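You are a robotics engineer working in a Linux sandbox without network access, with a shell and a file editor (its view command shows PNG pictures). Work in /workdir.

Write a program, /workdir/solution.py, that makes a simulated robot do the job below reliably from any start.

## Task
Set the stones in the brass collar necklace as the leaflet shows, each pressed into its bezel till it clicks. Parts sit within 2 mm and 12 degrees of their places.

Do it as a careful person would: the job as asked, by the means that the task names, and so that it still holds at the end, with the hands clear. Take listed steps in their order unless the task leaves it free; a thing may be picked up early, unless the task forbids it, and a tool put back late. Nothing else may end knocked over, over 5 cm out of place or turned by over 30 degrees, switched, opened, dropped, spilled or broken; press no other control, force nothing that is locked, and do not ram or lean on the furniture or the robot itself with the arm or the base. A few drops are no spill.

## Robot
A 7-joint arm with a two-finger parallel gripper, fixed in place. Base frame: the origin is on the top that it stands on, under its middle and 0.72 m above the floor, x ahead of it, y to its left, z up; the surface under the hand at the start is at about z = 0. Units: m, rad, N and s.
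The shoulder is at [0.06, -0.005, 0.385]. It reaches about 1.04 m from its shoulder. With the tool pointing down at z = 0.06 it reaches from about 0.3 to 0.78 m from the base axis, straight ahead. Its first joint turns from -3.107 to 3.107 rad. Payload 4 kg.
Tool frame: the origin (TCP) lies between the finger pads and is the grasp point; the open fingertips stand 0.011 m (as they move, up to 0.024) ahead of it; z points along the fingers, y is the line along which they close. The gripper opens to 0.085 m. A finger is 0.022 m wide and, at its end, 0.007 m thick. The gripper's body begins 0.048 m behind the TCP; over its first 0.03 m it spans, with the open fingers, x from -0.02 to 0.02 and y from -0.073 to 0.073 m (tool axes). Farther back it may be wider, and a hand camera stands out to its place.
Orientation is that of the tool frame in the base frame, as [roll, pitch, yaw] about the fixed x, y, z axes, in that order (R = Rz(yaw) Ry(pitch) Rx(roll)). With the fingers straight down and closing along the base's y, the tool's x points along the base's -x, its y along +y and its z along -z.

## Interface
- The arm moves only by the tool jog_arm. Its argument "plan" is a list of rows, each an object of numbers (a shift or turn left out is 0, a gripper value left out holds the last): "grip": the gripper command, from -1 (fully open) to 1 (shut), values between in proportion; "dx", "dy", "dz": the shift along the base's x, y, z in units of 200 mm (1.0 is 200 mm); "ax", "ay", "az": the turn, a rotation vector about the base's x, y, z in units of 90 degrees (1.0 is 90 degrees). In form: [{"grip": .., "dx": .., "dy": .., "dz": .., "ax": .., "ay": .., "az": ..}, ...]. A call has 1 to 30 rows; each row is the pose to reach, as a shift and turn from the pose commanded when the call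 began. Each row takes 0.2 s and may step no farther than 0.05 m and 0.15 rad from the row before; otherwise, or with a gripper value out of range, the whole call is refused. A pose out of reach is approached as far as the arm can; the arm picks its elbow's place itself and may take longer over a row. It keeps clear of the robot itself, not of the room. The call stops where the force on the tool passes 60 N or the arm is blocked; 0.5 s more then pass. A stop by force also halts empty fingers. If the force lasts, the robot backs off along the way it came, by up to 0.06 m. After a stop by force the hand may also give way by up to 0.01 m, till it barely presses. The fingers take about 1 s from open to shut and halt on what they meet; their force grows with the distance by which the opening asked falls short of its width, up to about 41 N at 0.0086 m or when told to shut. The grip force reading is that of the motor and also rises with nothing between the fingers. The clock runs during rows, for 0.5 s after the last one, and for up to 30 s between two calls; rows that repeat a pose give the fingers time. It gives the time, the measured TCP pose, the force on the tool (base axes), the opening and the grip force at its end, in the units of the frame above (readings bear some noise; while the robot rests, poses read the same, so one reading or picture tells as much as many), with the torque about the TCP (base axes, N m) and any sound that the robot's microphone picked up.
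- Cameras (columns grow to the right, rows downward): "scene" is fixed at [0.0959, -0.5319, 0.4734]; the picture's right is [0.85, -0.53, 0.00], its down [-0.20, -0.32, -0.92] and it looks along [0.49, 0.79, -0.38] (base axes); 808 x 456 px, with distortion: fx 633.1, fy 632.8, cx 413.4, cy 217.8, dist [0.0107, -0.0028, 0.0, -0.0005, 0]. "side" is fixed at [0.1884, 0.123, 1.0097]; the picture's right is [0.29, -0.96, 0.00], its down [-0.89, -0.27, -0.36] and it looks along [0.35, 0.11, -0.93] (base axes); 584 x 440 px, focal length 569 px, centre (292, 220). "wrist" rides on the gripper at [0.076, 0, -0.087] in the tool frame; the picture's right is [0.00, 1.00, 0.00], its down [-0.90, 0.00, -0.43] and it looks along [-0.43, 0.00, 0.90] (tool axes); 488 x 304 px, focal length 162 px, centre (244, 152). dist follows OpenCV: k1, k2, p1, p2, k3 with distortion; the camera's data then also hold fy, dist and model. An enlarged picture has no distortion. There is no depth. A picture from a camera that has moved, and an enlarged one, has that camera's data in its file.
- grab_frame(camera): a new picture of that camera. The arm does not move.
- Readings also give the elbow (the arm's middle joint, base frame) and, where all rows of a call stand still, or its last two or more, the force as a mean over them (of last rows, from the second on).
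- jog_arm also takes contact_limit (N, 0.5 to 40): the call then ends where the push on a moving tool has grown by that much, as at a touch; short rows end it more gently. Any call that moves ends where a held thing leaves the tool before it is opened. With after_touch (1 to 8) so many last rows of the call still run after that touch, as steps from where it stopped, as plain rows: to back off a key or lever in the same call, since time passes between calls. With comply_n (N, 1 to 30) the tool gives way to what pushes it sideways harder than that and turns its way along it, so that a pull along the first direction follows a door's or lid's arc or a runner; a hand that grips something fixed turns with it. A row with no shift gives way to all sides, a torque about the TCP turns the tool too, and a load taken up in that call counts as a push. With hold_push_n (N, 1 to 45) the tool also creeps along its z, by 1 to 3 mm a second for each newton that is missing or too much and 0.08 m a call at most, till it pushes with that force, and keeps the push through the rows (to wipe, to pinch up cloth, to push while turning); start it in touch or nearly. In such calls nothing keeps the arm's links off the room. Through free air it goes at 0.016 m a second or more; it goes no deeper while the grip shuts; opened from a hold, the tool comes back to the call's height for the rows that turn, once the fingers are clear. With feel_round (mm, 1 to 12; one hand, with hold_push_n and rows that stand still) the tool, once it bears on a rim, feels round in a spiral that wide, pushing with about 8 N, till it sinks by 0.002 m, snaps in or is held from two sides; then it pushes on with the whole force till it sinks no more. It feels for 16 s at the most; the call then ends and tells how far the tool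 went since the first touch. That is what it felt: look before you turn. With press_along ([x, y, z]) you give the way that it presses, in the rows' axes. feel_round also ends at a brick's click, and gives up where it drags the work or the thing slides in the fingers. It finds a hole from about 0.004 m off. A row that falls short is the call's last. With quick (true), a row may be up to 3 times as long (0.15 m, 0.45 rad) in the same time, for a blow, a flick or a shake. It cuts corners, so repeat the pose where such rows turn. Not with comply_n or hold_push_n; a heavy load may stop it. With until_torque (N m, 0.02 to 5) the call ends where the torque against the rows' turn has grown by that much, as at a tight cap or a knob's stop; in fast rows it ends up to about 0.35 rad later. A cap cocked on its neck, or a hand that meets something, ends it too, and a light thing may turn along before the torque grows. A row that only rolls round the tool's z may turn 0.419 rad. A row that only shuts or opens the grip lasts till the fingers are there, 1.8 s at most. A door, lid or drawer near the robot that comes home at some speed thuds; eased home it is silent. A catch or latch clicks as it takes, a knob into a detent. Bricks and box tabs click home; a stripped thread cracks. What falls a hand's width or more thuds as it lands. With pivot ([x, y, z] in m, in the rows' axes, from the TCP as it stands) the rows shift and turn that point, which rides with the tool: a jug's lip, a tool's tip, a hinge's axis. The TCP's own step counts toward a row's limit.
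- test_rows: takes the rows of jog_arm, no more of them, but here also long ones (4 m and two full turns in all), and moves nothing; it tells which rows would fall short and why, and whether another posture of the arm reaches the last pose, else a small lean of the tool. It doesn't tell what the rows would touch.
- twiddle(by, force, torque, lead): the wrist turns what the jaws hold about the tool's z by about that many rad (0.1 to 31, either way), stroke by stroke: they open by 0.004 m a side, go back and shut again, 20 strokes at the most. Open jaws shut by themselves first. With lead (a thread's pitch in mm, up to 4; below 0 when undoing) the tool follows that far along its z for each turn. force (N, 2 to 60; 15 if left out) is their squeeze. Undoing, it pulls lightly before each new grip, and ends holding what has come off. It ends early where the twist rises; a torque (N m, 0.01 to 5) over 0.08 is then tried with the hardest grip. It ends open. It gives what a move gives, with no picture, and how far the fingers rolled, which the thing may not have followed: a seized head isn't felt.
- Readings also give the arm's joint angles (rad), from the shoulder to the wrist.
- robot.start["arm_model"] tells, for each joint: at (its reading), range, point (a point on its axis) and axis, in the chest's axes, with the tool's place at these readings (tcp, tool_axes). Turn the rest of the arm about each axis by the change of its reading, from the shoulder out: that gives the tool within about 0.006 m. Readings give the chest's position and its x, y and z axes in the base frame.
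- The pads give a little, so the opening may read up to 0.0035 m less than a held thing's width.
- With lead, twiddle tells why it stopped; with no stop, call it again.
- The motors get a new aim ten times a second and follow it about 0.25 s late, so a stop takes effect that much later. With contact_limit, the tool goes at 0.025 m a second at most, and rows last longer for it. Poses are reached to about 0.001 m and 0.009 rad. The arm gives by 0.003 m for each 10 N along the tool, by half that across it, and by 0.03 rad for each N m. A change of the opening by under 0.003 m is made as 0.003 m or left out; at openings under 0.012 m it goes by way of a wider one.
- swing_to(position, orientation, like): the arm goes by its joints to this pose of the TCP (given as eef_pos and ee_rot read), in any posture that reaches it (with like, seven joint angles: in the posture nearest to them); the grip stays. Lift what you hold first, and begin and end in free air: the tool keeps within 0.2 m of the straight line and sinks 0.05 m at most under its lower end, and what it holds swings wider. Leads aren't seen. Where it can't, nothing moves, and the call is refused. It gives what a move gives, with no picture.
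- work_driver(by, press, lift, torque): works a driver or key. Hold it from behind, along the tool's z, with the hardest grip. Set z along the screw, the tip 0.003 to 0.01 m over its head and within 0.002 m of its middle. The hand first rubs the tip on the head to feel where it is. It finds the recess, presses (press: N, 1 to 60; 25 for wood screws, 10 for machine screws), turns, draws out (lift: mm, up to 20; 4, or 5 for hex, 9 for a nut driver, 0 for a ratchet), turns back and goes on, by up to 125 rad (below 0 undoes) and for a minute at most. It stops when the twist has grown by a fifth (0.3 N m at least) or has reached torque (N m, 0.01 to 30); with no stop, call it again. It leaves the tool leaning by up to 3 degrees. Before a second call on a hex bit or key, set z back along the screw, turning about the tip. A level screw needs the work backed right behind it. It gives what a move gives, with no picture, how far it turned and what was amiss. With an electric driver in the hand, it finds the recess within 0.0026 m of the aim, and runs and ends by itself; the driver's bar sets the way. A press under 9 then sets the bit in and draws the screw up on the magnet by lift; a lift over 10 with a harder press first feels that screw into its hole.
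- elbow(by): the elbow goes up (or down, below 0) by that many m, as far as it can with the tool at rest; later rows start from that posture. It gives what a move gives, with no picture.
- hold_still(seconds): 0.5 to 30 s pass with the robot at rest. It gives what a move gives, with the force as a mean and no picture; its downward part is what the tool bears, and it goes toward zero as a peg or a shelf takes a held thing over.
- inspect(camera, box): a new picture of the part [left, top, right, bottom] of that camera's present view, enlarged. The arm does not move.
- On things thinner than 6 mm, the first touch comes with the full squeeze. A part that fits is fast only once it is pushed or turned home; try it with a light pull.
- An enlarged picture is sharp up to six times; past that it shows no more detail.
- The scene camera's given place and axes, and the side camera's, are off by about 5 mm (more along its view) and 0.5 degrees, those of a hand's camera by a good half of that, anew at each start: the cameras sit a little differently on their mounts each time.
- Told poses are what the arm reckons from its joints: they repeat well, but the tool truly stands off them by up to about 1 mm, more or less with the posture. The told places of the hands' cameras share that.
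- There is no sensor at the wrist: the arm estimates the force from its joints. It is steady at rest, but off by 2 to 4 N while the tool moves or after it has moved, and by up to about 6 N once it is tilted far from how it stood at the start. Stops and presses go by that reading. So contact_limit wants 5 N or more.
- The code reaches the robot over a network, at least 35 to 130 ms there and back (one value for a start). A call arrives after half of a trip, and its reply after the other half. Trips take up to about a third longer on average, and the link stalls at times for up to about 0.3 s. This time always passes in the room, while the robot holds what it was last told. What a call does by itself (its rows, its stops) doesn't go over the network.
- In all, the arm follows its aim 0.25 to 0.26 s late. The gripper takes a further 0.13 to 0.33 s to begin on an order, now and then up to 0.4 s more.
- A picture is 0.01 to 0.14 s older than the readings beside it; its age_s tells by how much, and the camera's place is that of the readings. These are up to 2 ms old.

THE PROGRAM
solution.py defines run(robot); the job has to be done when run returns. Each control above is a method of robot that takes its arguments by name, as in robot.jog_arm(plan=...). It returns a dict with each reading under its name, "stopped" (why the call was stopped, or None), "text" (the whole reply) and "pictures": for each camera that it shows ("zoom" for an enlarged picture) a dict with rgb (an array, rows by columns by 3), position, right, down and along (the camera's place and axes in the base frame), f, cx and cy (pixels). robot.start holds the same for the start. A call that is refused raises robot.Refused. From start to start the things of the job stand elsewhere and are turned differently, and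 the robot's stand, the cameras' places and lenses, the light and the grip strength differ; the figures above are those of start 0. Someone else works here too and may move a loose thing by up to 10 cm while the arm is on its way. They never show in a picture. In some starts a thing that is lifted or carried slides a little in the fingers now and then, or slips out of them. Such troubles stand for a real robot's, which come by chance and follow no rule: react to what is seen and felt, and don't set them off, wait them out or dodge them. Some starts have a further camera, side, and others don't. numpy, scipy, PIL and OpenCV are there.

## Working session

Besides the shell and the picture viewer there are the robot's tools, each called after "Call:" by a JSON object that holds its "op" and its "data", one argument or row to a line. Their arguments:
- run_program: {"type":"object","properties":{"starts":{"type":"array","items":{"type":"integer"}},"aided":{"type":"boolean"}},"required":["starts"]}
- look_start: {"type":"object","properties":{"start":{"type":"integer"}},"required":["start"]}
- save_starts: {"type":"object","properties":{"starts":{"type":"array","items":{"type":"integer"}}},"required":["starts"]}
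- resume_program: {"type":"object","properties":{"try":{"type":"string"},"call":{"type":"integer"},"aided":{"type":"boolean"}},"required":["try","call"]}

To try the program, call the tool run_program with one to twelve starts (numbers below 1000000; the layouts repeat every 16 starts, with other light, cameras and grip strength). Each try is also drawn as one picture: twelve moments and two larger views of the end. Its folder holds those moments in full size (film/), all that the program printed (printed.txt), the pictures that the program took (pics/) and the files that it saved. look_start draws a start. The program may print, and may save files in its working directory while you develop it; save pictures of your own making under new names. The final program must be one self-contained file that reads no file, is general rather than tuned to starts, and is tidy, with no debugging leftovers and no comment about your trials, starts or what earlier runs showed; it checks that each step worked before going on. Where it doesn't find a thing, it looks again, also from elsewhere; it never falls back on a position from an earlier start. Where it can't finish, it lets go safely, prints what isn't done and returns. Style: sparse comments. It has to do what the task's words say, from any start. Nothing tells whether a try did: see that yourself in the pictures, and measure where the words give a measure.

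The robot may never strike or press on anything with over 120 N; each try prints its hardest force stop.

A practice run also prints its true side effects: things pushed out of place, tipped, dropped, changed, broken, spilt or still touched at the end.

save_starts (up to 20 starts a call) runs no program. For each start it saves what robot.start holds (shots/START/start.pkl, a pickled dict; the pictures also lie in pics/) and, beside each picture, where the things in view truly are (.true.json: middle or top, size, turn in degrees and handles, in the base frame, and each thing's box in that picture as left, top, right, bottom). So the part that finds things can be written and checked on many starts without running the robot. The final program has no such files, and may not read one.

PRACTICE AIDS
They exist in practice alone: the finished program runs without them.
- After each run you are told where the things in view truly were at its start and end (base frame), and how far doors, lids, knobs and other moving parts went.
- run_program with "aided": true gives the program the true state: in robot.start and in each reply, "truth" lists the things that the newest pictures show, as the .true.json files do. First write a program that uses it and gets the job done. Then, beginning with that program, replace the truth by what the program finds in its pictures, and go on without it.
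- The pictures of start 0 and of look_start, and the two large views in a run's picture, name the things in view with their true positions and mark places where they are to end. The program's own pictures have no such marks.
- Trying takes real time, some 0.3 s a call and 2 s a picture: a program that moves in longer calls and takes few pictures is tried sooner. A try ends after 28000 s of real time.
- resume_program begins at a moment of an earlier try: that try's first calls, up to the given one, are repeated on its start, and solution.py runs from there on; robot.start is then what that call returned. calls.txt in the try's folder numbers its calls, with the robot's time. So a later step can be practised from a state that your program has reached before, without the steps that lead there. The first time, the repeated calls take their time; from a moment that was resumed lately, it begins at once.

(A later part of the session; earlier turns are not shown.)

```bash
cd /workdir; cat src/c_arm.py src/d_room.py
```

```text
def hand_axes(heading, pitch=0.0):
    """Fingers down, the camera toward heading; a positive pitch swings the fingers that way."""
    return rot_z(heading) @ np.diag([1.0, -1.0, -1.0]) @ Rotation.from_euler("y", pitch).as_matrix()


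@dataclass
class Pose:
    p: np.ndarray
    heading: float
    pitch: float = 0.0

    @property
    def R(self):
        return hand_axes(self.heading, self.pitch)

    def shifted(self, by):
        return Pose(self.p + by, self.heading, self.pitch)

    def at_height(self, z):
        return Pose(np.r_[self.p[:2], z], self.heading, self.pitch)

    def backed_to(self, z):
        """Drawn back along the fingers to that height, if it is lower."""
        return self.shifted(max(z - self.p[2], 0) * (UP - np.tan(np.clip(self.pitch, -0.6, 0.6)) * direction(self.heading)))


def pose_of(p, R):
    return Pose(p, np.arctan2(R[0, 1], -R[1, 1]), np.arctan2(R[2, 0], -R[2, 2]))


class Arm:
    MAX_TWIST = np.radians(150)

    def __init__(self, robot):
        self.robot, self.state = robot, robot.start
        model = robot.start["arm_model"]
        chest, axes = np.array(robot.start["chest position"]), np.array(robot.start["chest axes"])
        joints = chest + np.array(model["point"] + [model["tcp"]]) @ axes
        self.shoulder = np.r_[joints[0, :2], joints[1, 2]]
        upper, fore, self.hand_length = (np.linalg.norm(joints[a] - joints[b]) for a, b in ((1, 3), (3, 5), (5, 7)))
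        self.links = upper, fore
        folded = np.sqrt(upper ** 2 + fore ** 2 + 2 * upper * fore * np.cos(model["range"][3][1]))
        self.span = (folded + 0.02, upper + fore - 0.015)
        self.wide = View(robot.start["pictures"]["wrist"])
        self.lever = self.wide.told.inv().apply(self.wide.p - self.p)
        self.mount = np.zeros(6)
        self.grip = -1.0
        self.snaps = 0
        self.aim_p, self.aim_R = self.p, self.R

    @property
    def p(self):
        return np.array(self.state["eef_pos"], float)

    @property
    def R(self):
        return Rotation.from_euler("xyz", self.state["ee_rot"]).as_matrix()

    @property
    def pose(self):
        return pose_of(self.p, self.R)

    @property
    def width(self):
        return self.state["gripper_width"]

    @property
    def empty(self):
        return self.width < 8 * MM

    @property
    def force(self):
        return np.array(self.state["force"], float)

    def wrist(self, pose):
        return pose.p - pose.R[:, 2] * self.hand_length - self.shoulder

    def twist(self, pose):
        """The camera's side as seen from the shoulder; the last joint follows it."""
        wrist = self.wrist(pose)
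        return wrap(pose.heading - np.arctan2(wrist[1], wrist[0]))

    def bend(self, pose):
        """How far the wrist is bent down from the forearm, with the elbow up. Near nought it may flip over."""
        wrist = self.wrist(pose)
        (upper, fore), stretch = self.links, np.linalg.norm(wrist)
        slope = np.arcsin(wrist[2] / stretch) - np.arccos(np.clip((stretch ** 2 + fore ** 2 - upper ** 2) / (2 * stretch * fore), -1, 1))
        under = np.sin(slope) * direction(np.arctan2(wrist[1], wrist[0])) - np.cos(slope) * UP
        return np.arcsin(np.clip(pose.R[:, 2] @ under, -1, 1))

    def strain(self, pose):
        """A cost for poses that bring the wrist near its limits."""
        return max(0, abs(self.twist(pose)) - 2) + 5 * max(0, 0.2 - self.bend(pose))

    def flipped(self):
        return abs(self.state["joint angles"][4]) > 1.8 and self.bend(self.pose) > 0.1

    def raise_elbow(self, tolerance):
        """The elbow drifts sideways as the hand turns."""
        wrist = self.wrist(self.pose)
        if abs(np.cross(wrist, self.state["elbow"] - self.shoulder)[2]) > tolerance * np.linalg.norm(wrist[:2]):
            self.note(self.robot.elbow(by=0.4))
            trace("    elbow", np.array(self.state["joint angles"]), (self.p - self.aim_p) * 1e3)  #dbg

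    def unwind(self):
        """From high up, swings the joints into their plainest posture."""
        bearing = np.arctan2(*self.wrist(self.pose)[1::-1])
        for pitch in (0.0, 0.5, 0.9):
            goal = Pose(np.r_[self.shoulder[:2], 0.38] + direction(bearing) * (0.45 + 0.2 * pitch), bearing, pitch)
            angles = Rotation.from_matrix(goal.R).as_euler("xyz")
            try:
                self.note(self.robot.swing_to(position=goal.p.tolist(), orientation=angles.tolist(),
                                              like=[float(bearing), 0.4, 0, 1.5, 0, 1.2 - pitch, 0]))
            except self.robot.Refused:
                trace("    swing refused", pitch)  #dbg
                continue
            self.aim_p, self.aim_R = self.p, self.R
            trace("    UNWOUND", np.array(self.state["joint angles"]))  #dbg
            return

    def reaches(self, pose):
        stretch = np.linalg.norm(self.wrist(pose))
        return self.span[0] < stretch < self.span[1] and abs(self.twist(pose)) < self.MAX_TWIST

    def note(self, reply):
        self.state = reply
        heard = " ".join(line for line in reply["text"].splitlines() if line.startswith("heard"))
        self.snaps += "snap" in heard or "click" in heard
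        for line in reply["text"].splitlines():  #dbg
            if ("heard" in line and "snap" not in line) or (line.split(":")[0] not in self.robot.start and not line.startswith(("joints allow", "heard", "stopped in row", "mean force", "stops so far"))): trace("      >", line[:150])  #dbg

    def send(self, waypoints, **options):
        """Runs through (position, axes) waypoints; False if the arm was stopped or fell short."""
        for first in range(0, len(waypoints), 20):
            part = waypoints[first:first + 20]
            rows = []
            for p, R in part:
                turn = Rotation.from_matrix(R @ self.aim_R.T).as_rotvec()
                values = np.r_[self.grip, (p - self.aim_p) / 0.2, turn / (np.pi / 2)]
                rows.append(dict(zip(("grip", "dx", "dy", "dz", "ax", "ay", "az"), map(float, values))))
            self.note(self.robot.jog_arm(plan=rows, **options))
            self.aim_p, self.aim_R = part[-1]
            if self.state["stopped"] or "out of reach" in self.state["text"]:
                self.aim_p, self.aim_R = self.p, self.R
                return False
        return True

    def path(self, goals, stride):
        """Waypoints through the goals, turning the way that keeps the last joint in its range."""
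        start = self.pose
        start.p = self.aim_p
        last_joint = self.state["joint angles"][-1]
        twist = last_joint + wrap(self.twist(start) - last_joint)
        waypoints = []
        for goal in goals:
            swing = wrap(goal.heading - self.twist(goal) - start.heading + twist)
            end_twist = self.twist(goal)
            if abs(wrap(goal.heading - start.heading)) < 0.05 and abs(swing) < 0.1:
                end_twist = twist + wrap(end_twist - twist)
            turn, tilt, shift = swing + end_twist - twist, goal.pitch - start.pitch, goal.p - start.p
            rows = max(np.linalg.norm(shift) / stride, np.hypot(turn, tilt) / 0.125)
            if rows < 0.01 and goal is not goals[-1]:
                continue
            for k in np.linspace(0, 1, int(rows) + 2)[1:]:
                waypoints.append((start.p + k * shift, hand_axes(start.heading + k * turn, start.pitch + k * tilt)))
            start, twist = goal, end_twist
        return waypoints

    def move(self, *goals, stride=0.04, **options):
        """Moves through free air; False if the last goal was not reached."""
        for _ in range(2):
            if not self.send(self.path(goals, stride), **options):
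                return False
            if np.linalg.norm(self.p - self.aim_p) > 2 * MM:
                self.rest()
            if np.linalg.norm(self.p - self.aim_p) < 2 * MM:
                return True
            trace("    missed by", (self.p - self.aim_p) * 1e3, self.force)  #dbg
            self.aim_p, self.aim_R, goals = self.p, self.R, goals[-1:]
            if np.linalg.norm(self.force) > 10:
                break
        return np.linalg.norm(self.p - goals[-1].p) < 4 * MM

    def nudge(self, shift, axes=None, stride=0.004, **options):
        """Shifts the commanded pose, whatever the tool bears."""
        count = int(np.linalg.norm(shift) / stride) + 1
        axes = self.aim_R if axes is None else axes
        return self.send([(self.aim_p + shift * k / count, axes) for k in range(1, count + 1)], **options)

    def settle(self, goal, tolerance):
        """Brings a held stone to a goal. The arm steps by a millimetre, so it comes down anew till it lands near."""
        bias = np.zeros(3)
        for attempt in range(10):
            if self.empty or not self.move(goal.shifted(bias + UP * 4 * MM), goal.shifted(bias), stride=0.005):
                return False
            self.rest()
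            miss = goal.p - self.p
            if np.linalg.norm(miss[:2]) < tolerance * (1 + 0.06 * attempt) and abs(miss[2]) < 1 * MM:
                trace("   settle", attempt, miss * 1e3, bias * 1e3)  #dbg
                return True
            bias = np.clip(bias + miss * 0.4, -1.5 * MM, 1.5 * MM)
        return np.linalg.norm(miss) < 1.2 * MM

    def rest(self):
        self.note(self.robot.hold_still(seconds=0.5))

    def set_opening(self, opening, now=True):
        self.grip = float(np.clip(1 - 2 * opening / MAX_OPENING, -1, 1))
        if now:
            before = self.p
            self.nudge(np.zeros(3))
            if np.linalg.norm(self.p - before) > 1.5 * MM:
                self.aim_p = self.p

    def wrist_view(self, picture):
        """The camera's place is taken from the tool's, so that both share one reckoning."""
        position = self.p + View(picture).told.apply(self.lever)
        return View(dict(picture, position=position), self.mount)

    def picture(self, camera="wrist"):
        picture = self.robot.grab_frame(camera=camera)["pictures"][camera]
        return self.wrist_view(picture) if camera == "wrist" else View(picture)

    def pixels(self, tool_points):
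        start = self.robot.start
        R = Rotation.from_euler("xyz", start["ee_rot"]).as_matrix()
        return self.wide.remount(self.mount).project(tool_points @ R.T + start["eef_pos"])

    def zoom(self, points):
        """An enlarged wrist picture that holds these points, taken at rest."""
        self.rest()
        size = self.wide.size
        uv = self.pixels((points - self.p) @ self.R)
        low, high = np.clip(uv.min(0), 0, size), np.clip(uv.max(0), 0, size)
        half = size / 2 * np.clip(np.max((high - low) / size), 1 / 6, 1)
        middle = np.clip((low + high) / 2, half, size - half)
        box = [int(round(v)) for v in (*(middle - half), *(middle + half))]
        return self.wrist_view(self.robot.inspect(camera="wrist", box=box)["pictures"]["zoom"])

    def hidden(self, view, point):
        """Whether the hand may hide that point from the wrist camera."""
        eye, at = (view.p - self.p) @ self.R, (point - self.p) @ self.R
        if at[0] > PAD_HALF:
            return False
        _, y, z = eye + (at - eye) * (eye[0] - PAD_HALF) / (eye[0] - at[0])
        return z < TIP + 0.008 and abs(y) < self.width / 2 + 0.02 + 0.6 * (TIP - z)


def rectangle(x_range, y_range, z, step=0.004):
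    """Points along the border of a level rectangle."""
    xs, ys = (np.linspace(*span, int(np.ptp(span) / step) + 2) for span in (x_range, y_range))
    return np.array([(x, y, z) for x, y in (*product(xs, y_range), *product(x_range, ys))])


@lru_cache(None)
def hand_points(gap_mm):
    """Points on the hull of the fingers, the gripper, its fittings and the wrist, in the tool frame."""
    gap = gap_mm * MM / 2
    # Sections: z, and the half widths along x and y.
    z, x, y = np.array([(-0.075, 0.02, 0.073), (-0.048, 0.02, 0.068), (-0.03, 0.02, 0.058), (-0.012, 0.014, gap + 0.03),
                        (0.0, 0.012, gap + 0.014), (0.012, 0.011, gap + 0.01), (TIP, 0.011, gap + 0.007)]).T
    parts = [rectangle(*np.outer([np.interp(at, z, x), np.interp(at, z, y)], (-1, 1)), at, 0.014)
             for at in np.linspace(z[0], TIP, 12)]
    parts += [ring(UP * at, 0.04, 14) for at in (-0.085, -0.11, -0.14, -0.17, -0.2)]
    parts += [ring(UP * at, 0.047) for at in (-0.26, -0.32)]
    parts += [rectangle((-0.057, -0.035), (-0.019, 0.019), at, 0.02) for at in (-0.076, -0.098, -0.12)]
    parts += [[(x, y, z) for x, z in ((0.06, -0.09), (0.087, -0.078), (0.1, -0.102)) for y in (-0.016, 0, 0.016)]]
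    parts += [rectangle((0.04, 0.083), (-0.046, 0.046), at, 0.04) for at in (-0.128, -0.16)]
    return np.vstack(parts)


def box_distance(points, low, high):
    outside = np.maximum(np.array(low) - points, points - np.array(high))
    return np.linalg.norm(np.maximum(outside, 0), axis=-1) + np.minimum(outside.max(-1), 0)


def room_distance(points, tray):
    """The least distance of these points from the robot's stand and from the leaflet behind the tray."""
    stand = box_distance(points, (-0.088, -0.128, 0.055), (0.126, 0.223, 0.101))
    pedestal = np.maximum(np.linalg.norm(points[:, :2] - (0.0, 0.045), axis=1) - 0.11, points[:, 2] - 0.06)
    column = np.linalg.norm(points[:, :2] - (0.06, 0.0), axis=1) - 0.06
    pole = np.linalg.norm(points[:, :2] - (-0.05, 0.175), axis=1) - 0.06
    x, y, z = local(tray, points).T
    leaflet = np.max([(0.165 + 0.45 * z - y) * 0.9, abs(x) - 0.26, z - 0.25, y - 0.4], axis=0)
    return min(part.min() for part in (stand, pedestal, column, pole, leaflet))


def room_clearance(pose, tray, opening):
    """How far the hand is from the room's things, and its body from the stones."""
    hull = hand_points(round(opening / MM))
    points = pose.p + hull @ pose.R.T
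    return min(room_distance(points, tray), points[hull[:, 2] < -0.02, 2].min() - tray[2] - 0.01)


def finger_clearance(pose, opening, obstacles):
    """The least distance of these points from the fingers and from the space between them."""
    x, y, z = ((obstacles - pose.p) @ pose.R).T
    outer = opening / 2 + FINGER_END + 0.55 * np.maximum(TIP - z, 0)
    return np.max([abs(x) - PAD_HALF, abs(y) - outer, z - TIP], axis=0).min()


def stone_width(shape, yaw):
    """A stone's width between the pads, at that yaw from the hand's heading."""
    return np.ptp(outline(shape)[0] @ direction(np.pi / 2 - yaw))


def grip_yaws(shape):
    """The yaws from the hand's heading at which a stone sits squarely between the pads."""
    if shape == "round":
        return np.arange(24) * np.pi / 12
    return np.arange(4) * np.pi / 2 if shape == "square" else np.array([-np.pi / 2, np.pi / 2])


def pad_contacts(stone, heading):
    """Where the pads meet a stone: the point between them, its width, and how far it is out of square."""
    girdle = place(stone.pose, stone.leaned(outline(stone.shape)[0] + UP * STONE_WAIST))
    across = direction(heading + np.pi / 2)
    reach = (girdle - girdle.mean(0)) @ across
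    left, right = (np.average(girdle, 0, np.exp(side * reach / (0.2 * MM))) for side in (1, -1))
    width = np.ptp(place(stone.pose, stone.leaned()) @ across)
    return (left + right) / 2, width, np.linalg.norm(np.cross(left - right, across)) / width


def righting(stone, heading, pitch):
    """The pitch at which to put a stone down, and its tilt then: on its foot if that can be, else on its side."""
    tilt = np.arctan2(stone.axis @ direction(heading), stone.axis[2])
    end = np.clip(pitch + tilt, *PITCH_RANGE)
    if abs(pitch + tilt - end) < 0.7:
        return end, abs(pitch + tilt - end)
    for side in (np.pi / 2, -np.pi / 2):
        end = pitch + wrap(tilt - side)
        if abs(tilt) > 2 and PITCH_RANGE[0] - 0.03 < end < PITCH_RANGE[1] + 0.03:
            return end, np.pi / 2
    return pitch, 2 * np.pi


@dataclass
class Grasp:
    """How to take a stone; foot is the tool's point on which the stone will stand at end_pitch."""
    pose: Pose
    width: float
    opening: float
    foot: np.ndarray
    end_pitch: float = 0.0
    direct: bool = False


def square_grasp(stone, heading):
    """The grasp from which a stone can be pressed into its bezel."""
    width = pad_contacts(stone, heading)[1]
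    pose = Pose(stone.pose[:3] + UP * (BITE + TIP), heading)
    return Grasp(pose, width, width + 10 * MM, UP * (BITE + TIP), direct=True)


def free_grasp(stone, heading, pitch, end_pitch, floor):
    """A grasp whose pads stay over the floor, here and when the stone is put down, and how poor it is."""
    waist, width, _ = pad_contacts(stone, heading)
    axes, down = hand_axes(heading, pitch), -hand_axes(0, end_pitch)[2]
    stands = np.max((place(stone.pose, stone.leaned()) - waist) @ axes @ down)
    x, inset = (grid.ravel() * MM for grid in np.mgrid[-10:10.1:0.5, -2:9.1:0.25])
    band = np.linspace(-STONE_WAIST, STONE_WAIST, 5)[:, None, None] * (stone.axis @ axes)
    inside = np.minimum(PAD_HALF - abs(x + band[..., 0]), inset - band[..., 2])

    def over_pads(angle):
        return PAD_HALF * abs(np.sin(angle)) + x * np.sin(angle) + inset * np.cos(angle)

    fall = np.maximum(over_pads(end_pitch) + 0.3 * MM - stands, 0) / MM
    scrape = np.maximum(over_pads(pitch) + floor - waist[2], 0) / MM
    poor = np.exp(-inside / (1.5 * MM)).clip(0, 3).mean(0) * 3 + 0.35 * fall ** 2 + 10 * scrape + 20 * abs(x)
    best = poor.argmin()
    held = np.array([x[best], 0, TIP - inset[best]])
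    foot = held + down * (stands + fall[best] * MM)
    trace("   free", held * 1e3, "fall", fall[best], "inside", inside[:, best] * 1e3) if VERBOSE else 0  #dbg
    return Grasp(Pose(waist - axes @ held, heading, pitch), width, width + 10 * MM, foot, end_pitch), poor[best]


VERBOSE = False  #dbg
```

```bash
cd /workdir; cat src/e_job.py
```

```text
class Bench:
    """What is known of the workplace, and how to move and look round in it."""

    def __init__(self, robot):
        self.arm = Arm(robot)
        self.bezels = make_bezels()
        self.stones, self.posts, self.misses = [], [], []
        self.collar = self.tray = self.load = None
        self.sought = set()

    @property
    def felt(self):
        return self.tray[2]

    @property
    def cruise(self):
        """The TCP's height at which a held stone clears all others."""
        return self.felt + 0.054

    def allowed(self, pose, opening=0.03, margin=0.004):
        return self.arm.reaches(pose) and room_clearance(pose, self.tray, opening) > margin

    def leeway(self, pose):
        """How far a pose is from the arm's least and greatest stretch, from the room, and from a straight wrist."""
        stretch = np.linalg.norm(self.arm.wrist(pose))
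        return np.array([min(stretch - self.arm.span[0], self.arm.span[1] - stretch),
                         room_clearance(pose, self.tray, self.arm.width) - 0.002, (self.arm.bend(pose) - 0.15) / 10])

    def routes(self, start, goal):
        start, goal = start.backed_to(self.cruise), goal.backed_to(self.cruise)
        hub = place(self.tray, [0, -0.06, 0])[0]
        for height in (self.cruise, 0.16, 0.24, 0.33):
            first, last = (pose.at_height(max(pose.p[2], height)) for pose in (start, goal))
            yield [start, first, last, goal]
            for level in (height, max(first.p[2], last.p[2])):
                turns = [Pose(np.r_[hub[:2], level], pose.heading, np.clip(pose.pitch, -0.3, 0.3)) for pose in (first, last)]
                yield [start, first, *turns, last, goal]

    def follow_route(self, goal):
        arm = self.arm
        least = np.minimum(self.leeway(arm.pose), self.leeway(goal))
        allowances = np.array([(0.008, 0, 0), (0.008, 0, 1), (0.035, 0, 1)])
        for allowance, route in product(allowances, self.routes(arm.pose, goal)):
            limit = np.minimum(least, -allowance) - (0.5 * MM, 0.5 * MM, 0.005)
            if all(np.all(self.leeway(pose_of(p, R)) > limit) for p, R in arm.path(route, 0.015)):
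                if len(route) > 4 or route[1].p[2] > max(self.cruise, arm.p[2]) + 1e-3 or allowance[2]: trace("  route", len(route), route[1].p[2], allowance)  #dbg
                arrived = arm.move(*route, goal, stride=0.025 if self.load else 0.04)
                trace("    joints", np.array(arm.state["joint angles"]), "twist", arm.twist(goal), "pitch", goal.pitch, "bend", arm.bend(goal), "r", np.linalg.norm(arm.wrist(goal)[:2]), "elbow off", np.cross(arm.wrist(goal), np.array(arm.state["elbow"]) - arm.shoulder)[2] / np.linalg.norm(arm.wrist(goal)[:2]))  #dbg
                if not arrived: trace("  TRAVEL FAILED", str(arm.state["stopped"])[:60], arm.p, goal.p, goal.pitch, arm.state["joint angles"])  #dbg
                return arrived
        trace("  NO ROUTE", arm.pose, goal)  #dbg
        return False

    def straighten(self):
        """Undoes a flipped wrist or a wound-up posture, high over the table."""
        arm = self.arm
        arm.raise_elbow(0.04)
        start = arm.pose
        bearing = np.arctan2(*arm.wrist(start)[1::-1])
        last_joint = arm.state["joint angles"][-1]
        eased = start.heading + np.clip(last_joint, -2.2, 2.2) - last_joint
        for heading in (eased, start.heading):
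            self.follow_route(Pose(np.r_[arm.shoulder[:2], 0.38] + direction(bearing) * 0.42, heading))
            if arm.p[2] > 0.3:
                return arm.unwind()

    def travel(self, goal):
        """Goes to the goal over the stones, and round or over the stand and the leaflet."""
        arm = self.arm
        arm.raise_elbow(0.12)
        if arm.flipped() and not self.load:
            self.straighten()
        if self.follow_route(goal):
            return True
        if arm.state["stopped"]:
            return False
        arm.raise_elbow(0.04)
        if self.follow_route(goal):
            return True
        self.straighten()
        return self.follow_route(goal)

    def viewpoint(self, point, distance, heading=None, slant=0.0):
        """A pose from which the wrist camera has a free view of the point, from above or aslant."""
        heading = self.arm.pose.heading if heading is None else heading
        turns = np.radians(np.arange(-45, 46, 15) if slant else np.arange(-180, 180, 20))
        options = []
        for turn, pitch, angle, extra in product(turns, (0.1, 0.0, 0.3, -0.2, -0.4, -0.6),
                                                 (0.0, 0.25, 0.5, 0.75, 1.0), (0.0, 0.04, 0.08)):
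            if -0.1 < angle + pitch < 0.42:
                cost = 0.3 * abs(turn) + abs(pitch - 0.1) + 4 * abs(angle - slant) + 15 * extra
                options.append((cost, heading + turn, pitch, angle, distance + extra))
        least, best = np.inf, None
        for cost, side, pitch, angle, length in sorted(options):
            if cost > least:
                break
            sight = length * (np.cos(angle) * UP + np.sin(angle) * direction(side))
            pose = Pose(point + sight - hand_axes(side, pitch) @ CAMERA_IN_TOOL, side, pitch)
            if (pose.p[2] >= self.cruise and self.allowed(pose, margin=0.012)
                    and room_distance(point + np.linspace(0.2, 1, 20)[:, None] * sight, self.tray) > 0.01):
                if cost + self.arm.strain(pose) < least:
                    least, best = cost + self.arm.strain(pose), pose
        return best

    # The collar

    def collar_middle(self):
        return place(self.collar, [0, -0.045, BEZEL_FLOOR])[0]

    def collar_view(self):
        return self.arm.zoom(ring(self.collar_middle(), 0.082))

    def sight_collar(self, reach):
        """Goes over the collar's supposed place and finds it there; False if it is not there."""
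        pose = self.viewpoint(self.collar_middle(), 0.24)
        if pose is None or not self.travel(pose):
            return False
        self.arm.rest()
        middle = place(self.collar, [0, PLATE_CIRCLE[0], 0])[0]
        view = self.arm.picture()
        guess, _ = match_collar(view, self.bezels, self.felt, middle, reach, 2 * MM, np.radians(np.arange(0, 360, 4)))
        before, self.collar = self.collar, guess
        if self.refine_collar(self.collar_view()):
            return True
        self.collar = before
        return False

    def refine_collar(self, view):
        middle = place(self.collar, [0, PLATE_CIRCLE[0], 0])[0]
        yaws = self.collar[3] + np.radians(np.arange(-5, 5.1, 1))
        guess, value = match_collar(view, self.bezels, self.felt, middle, 0.012, 1 * MM, yaws)
        empty = [bezel for bezel in self.bezels if not bezel.filled]
        found = find_bezels(view, guess, empty, 3 * MM)
        trace("refine", value, len(found), guess)  #dbg
        if value < 0.55 or len(found) < 0.4 * len(empty):
            return {}
        self.collar, _ = fit_collar(view, guess, found)
        return found

    def collar_guesses(self, views):
        yaws = np.radians(np.arange(0, 360, 6))
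        guesses = [match_collar(view, self.bezels, TRAY_HEIGHT, np.array([0.35, 0.0]), 0.7, 3 * MM, yaws)
                   for view in views]
        return [pose for pose, value in sorted(guesses, key=lambda guess: -guess[1]) if value > 0.5]

    def find_collar(self):
        arm = self.arm
        arm.set_opening(0.03, now=False)
        arm.move(arm.pose.at_height(max(arm.p[2], 0.36)))
        cameras = list(arm.robot.start["pictures"])
        for bearing in (None, 0.3, 1.0, -0.4, -1.1):
            if bearing is not None:
                arm.move(arm.pose.at_height(0.38), Pose(direction(bearing) * 0.5 + UP * 0.38, bearing, 0.2))
            for guess in self.collar_guesses([arm.picture(camera) for camera in cameras]):
                self.collar = self.tray = guess
                if self.sight_collar(0.05):
                    self.tray = self.collar
                    return
        raise GiveUp("the collar was not found")

    def touch_felt(self):
        """Takes the felt's height by touch, inside the neck ring."""
        arm = self.arm
        spot = place(self.collar, [0, 0.025, TIP_SHUT])[0]
        pose = next(pose for pose in self.uprights(spot + UP * 0.012, arm.pose.heading) if self.allowed(pose))
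        arm.set_opening(0.0, now=False)
        self.travel(pose.shifted(UP * 0.03))
        for _ in range(6):
            if arm.nudge(-UP * 0.02, stride=0.002, contact_limit=6):
                continue
            before = arm.p[2]
            arm.nudge(-UP * 0.004)
            if before - arm.p[2] < 1.5 * MM:
                level = arm.p[2] - TIP_SHUT + FELT_GIVE
                trace("felt", level, arm.state["force"])  #dbg
                arm.nudge(UP * 0.03, stride=0.02)
                self.collar, self.tray = (np.r_[pose[:2], level, pose[3]] for pose in (self.collar, self.tray))
                return
        raise GiveUp("the felt was not felt")

    @staticmethod
    def uprights(p, heading):
        turns = sorted(np.radians(np.arange(-180, 180, 15)), key=abs)
        return [Pose(p, heading + turn) for turn in turns]

    def calibrate(self):
        """Finds how the wrist camera sits on its mount by viewing the bezels from all round."""
        arm = self.arm
        arm.set_opening(0.03, now=False)
        middle = self.collar_middle()
        bearing = np.arctan2(*(middle - arm.shoulder)[1::-1])
        # Twist in degrees, pitch, and the camera's place from the middle, in the heading's axes.
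        stations = [(125, 0, (0.0, 0.0, 0.14)), (115, 0, (0.07, 0.04, 0.15)), (60, 0.25, (-0.03, -0.04, 0.16)),
                    (10, 0, (0.07, -0.04, 0.15)), (0, 0, (0.0, 0.03, 0.14)), (-55, -0.2, (0.1, 0.0, 0.17)),
                    (-65, 0, (0.0, -0.03, 0.14)), (-120, 0, (0.07, 0.04, 0.15))]
        sightings = []
        for twist, pitch, offset in stations[::1 if arm.twist(arm.pose) > 0 else -1]:
            heading = bearing + np.radians(twist)
            camera = middle + rot_z(heading) @ offset
            pose = Pose(camera - hand_axes(heading, pitch) @ CAMERA_IN_TOOL, heading, pitch)
            if self.allowed(pose) and self.travel(pose):
                view = self.collar_view()
                found = self.refine_collar(view)
                if found:
                    sightings.append((view, found))
        if len(sightings) < 3:
            raise GiveUp("the bezels could not be made out")
        for _ in range(2):
            arm.mount, self.collar = fit_mount(sightings, self.collar)
            empty = [bezel for bezel in self.bezels if not bezel.filled]
            sightings = [(view, find_bezels(view.remount(arm.mount), self.collar, empty, 2 * MM) or found)
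                         for view, found in sightings]
        self.tray = self.collar
        trace("mount", arm.mount * 1e3, "collar", self.collar * 1e3)  #dbg
        for view, found in sightings:  #dbg
            c, n = fit_collar(view, self.collar, found); trace("  view", len(found), n, (c - self.collar) * 1e3)  #dbg

    # The stones

    def on_tray(self, point):
        return np.all(abs(local(self.tray, point)[:2]) < TRAY_HALF)

    def ground(self, point, fingers=False):
        """The height at which a stone's foot is likely to be at that place, or that the fingers may go down to."""
        if not self.on_tray(point):
            return self.felt - TRAY_HEIGHT + 1.5 * MM * fingers
        if fingers:
            return self.felt + (RIM + 0.3 * MM if self.on_plate(point) else 0.7 * MM)
        if any(np.linalg.norm((point - post)[:2]) < 5 * MM for post in self.posts):
            return self.felt + POST
        return self.felt + LIP * self.on_plate(point)

    def on_plate(self, point):
        x, y, _ = local(self.collar, point)
        return np.hypot(x, y - PLATE_CIRCLE[0]) < PLATE_CIRCLE[1] and np.hypot(x, y - NECK_CIRCLE[0]) > NECK_CIRCLE[1]

    def obstacles(self, but=None):
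        parts = [place(self.tray, rectangle(*stop, STOP)) for stop in STOPS]
        parts += [place(self.tray, rectangle(*np.outer(TRAY_HALF, (-1, 1)), 2 * MM))]
        parts += [place(stone.pose, stone.leaned()) for stone in self.stones
                  if stone is not but and stone.strength > 0.5]
        parts += [place(bezel.pose(self.collar) + [0, 0, SEAT, 0], body(bezel.shape))
                  for bezel in self.bezels if bezel.filled and bezel is not but]
        parts += [ring(np.r_[post[:2], self.felt + POST], 6 * MM) for post in self.posts
                  if not isinstance(but, Stone) or np.linalg.norm((post - but.pose[:3])[:2]) > 5 * MM]
        return np.vstack(parts)

    def note_stones(self, view, centre, reach, first=False):
        """Brings the list of loose stones up to date round a point."""
        def covered(point):
            return (np.linalg.norm((point - centre)[:2]) < reach and view.sees(ring(point, 0.008)).all()
                    and not self.arm.hidden(view, point))

        def taken(colour, point):
            return any(bezel.filled and bezel.colour == colour
                       and np.linalg.norm(point[:2] - bezel.pose(self.collar)[:2]) < 0.008 for bezel in self.bezels)

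        standing = [stone for stone in self.stones if stone.upright]
        self.stones = [stone for stone in self.stones if not covered(stone.middle)]
        wanted = sorted({bezel.colour for bezel in self.bezels if not bezel.filled})
        for colour, point, strength in spot_stones(view, np.r_[centre[:2], self.ground(centre) + 0.008, 0], reach, wanted):
            level = self.felt + POST if first and self.on_tray(point) else self.ground(point)
            point = view.on_level(view.project(point), level + 0.007)
            if not covered(point) or taken(colour, point) or local(self.tray, point)[1] > 0.165:
                continue
            pose, contrast = rough_stone(view, colour, np.r_[point[:2], level, 0], 4 * MM)
            if contrast > (0.22 if colour == "white" else 0.35) and strength > 0.4:
                self.stones = [stone for stone in self.stones if stone.colour != colour
                               or np.linalg.norm((stone.pose - pose)[:2]) > 0.011]
                doubtful = colour == "white" and self.on_plate(point)
                upright = (first and not self.on_plate(point)) or any(
                    stone.colour == colour and np.linalg.norm((stone.pose - pose)[:2]) < 4 * MM for stone in standing)
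                self.stones.append(Stone(colour, pose, strength * (0.5 if doubtful else 1), upright))

    def scan(self, x, y, first=False):
        centre = place(self.tray, [x, y, 0])[0]
        pose = self.viewpoint(centre, 0.24)
        if pose is not None and self.travel(pose):
            self.note_stones(self.arm.zoom(ring(centre, 0.105)), centre, 0.115, first)

    def survey(self):
        for x in sorted((-0.2, 0.2), key=lambda x: abs(x - local(self.tray, self.arm.p)[0])):
            self.scan(x, -0.045, first=True)
        self.posts = [stone.pose[:3] for stone in self.stones if self.on_tray(stone.pose[:3])]
        trace("survey", len(self.stones), [(s.colour, *np.round(local(self.tray, s.pose[:3])[:2] * 1e3).tolist()) for s in self.stones])  #dbg

    def misses_at(self, stone):
        """The hand's headings at the tries that failed to take a stone from this place."""
        return [heading for point, heading in self.misses if np.linalg.norm((point - stone.pose[:3])[:2]) < 6 * MM]

    def locate(self, colour, near):
        """A loose stone of that colour; if none is known, the tray and the table round it are searched."""
        def distance(tile):
            return np.linalg.norm(local(self.tray, near)[:2] - tile)

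        def known(least, tries=3):
            return [stone for stone in self.stones if stone.colour == colour and stone.strength > least
                    and len(self.misses_at(stone)) < tries]

        def nearest(stones):
            return min(stones, default=None,
                       key=lambda stone: np.linalg.norm(stone.pose[:3] - near) + 0.2 * len(self.misses_at(stone)))

        wanted = 1 if colour in self.sought else sum(bezel.colour == colour and not bezel.filled for bezel in self.bezels)
        tray = sorted(product((-0.22, -0.075, 0.075, 0.22), (-0.075, 0.065)), key=distance)
        table = sorted([*product((-0.36, 0.36), (-0.2, -0.06, 0.08)), *product(np.arange(-3, 4, 2) * 0.07, (-0.21,))], key=distance)
        again = sorted(product(np.arange(-2, 3) * 0.14, (-0.14, 0.0, 0.11)), key=distance)
        close = [np.minimum(local(self.tray, near)[:2], (1, 0.1))]
        for tiles, least in ((close + tray, 0.55), (table, 0.2), (again, 0.2)):
            for tile in tiles:
                if len(known(least)) >= wanted:
                    return nearest(known(least))
                trace("  search", colour, tile)  #dbg
                self.scan(*tile)
        self.sought.add(colour)
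        return nearest(known(0.0, tries=np.inf))

    def top_pose(self, point, heading):
        """The pose that has the wrist camera right over the point."""
        return Pose(point - direction(heading) * CAMERA_IN_TOOL[0], heading).at_height(self.cruise)
```

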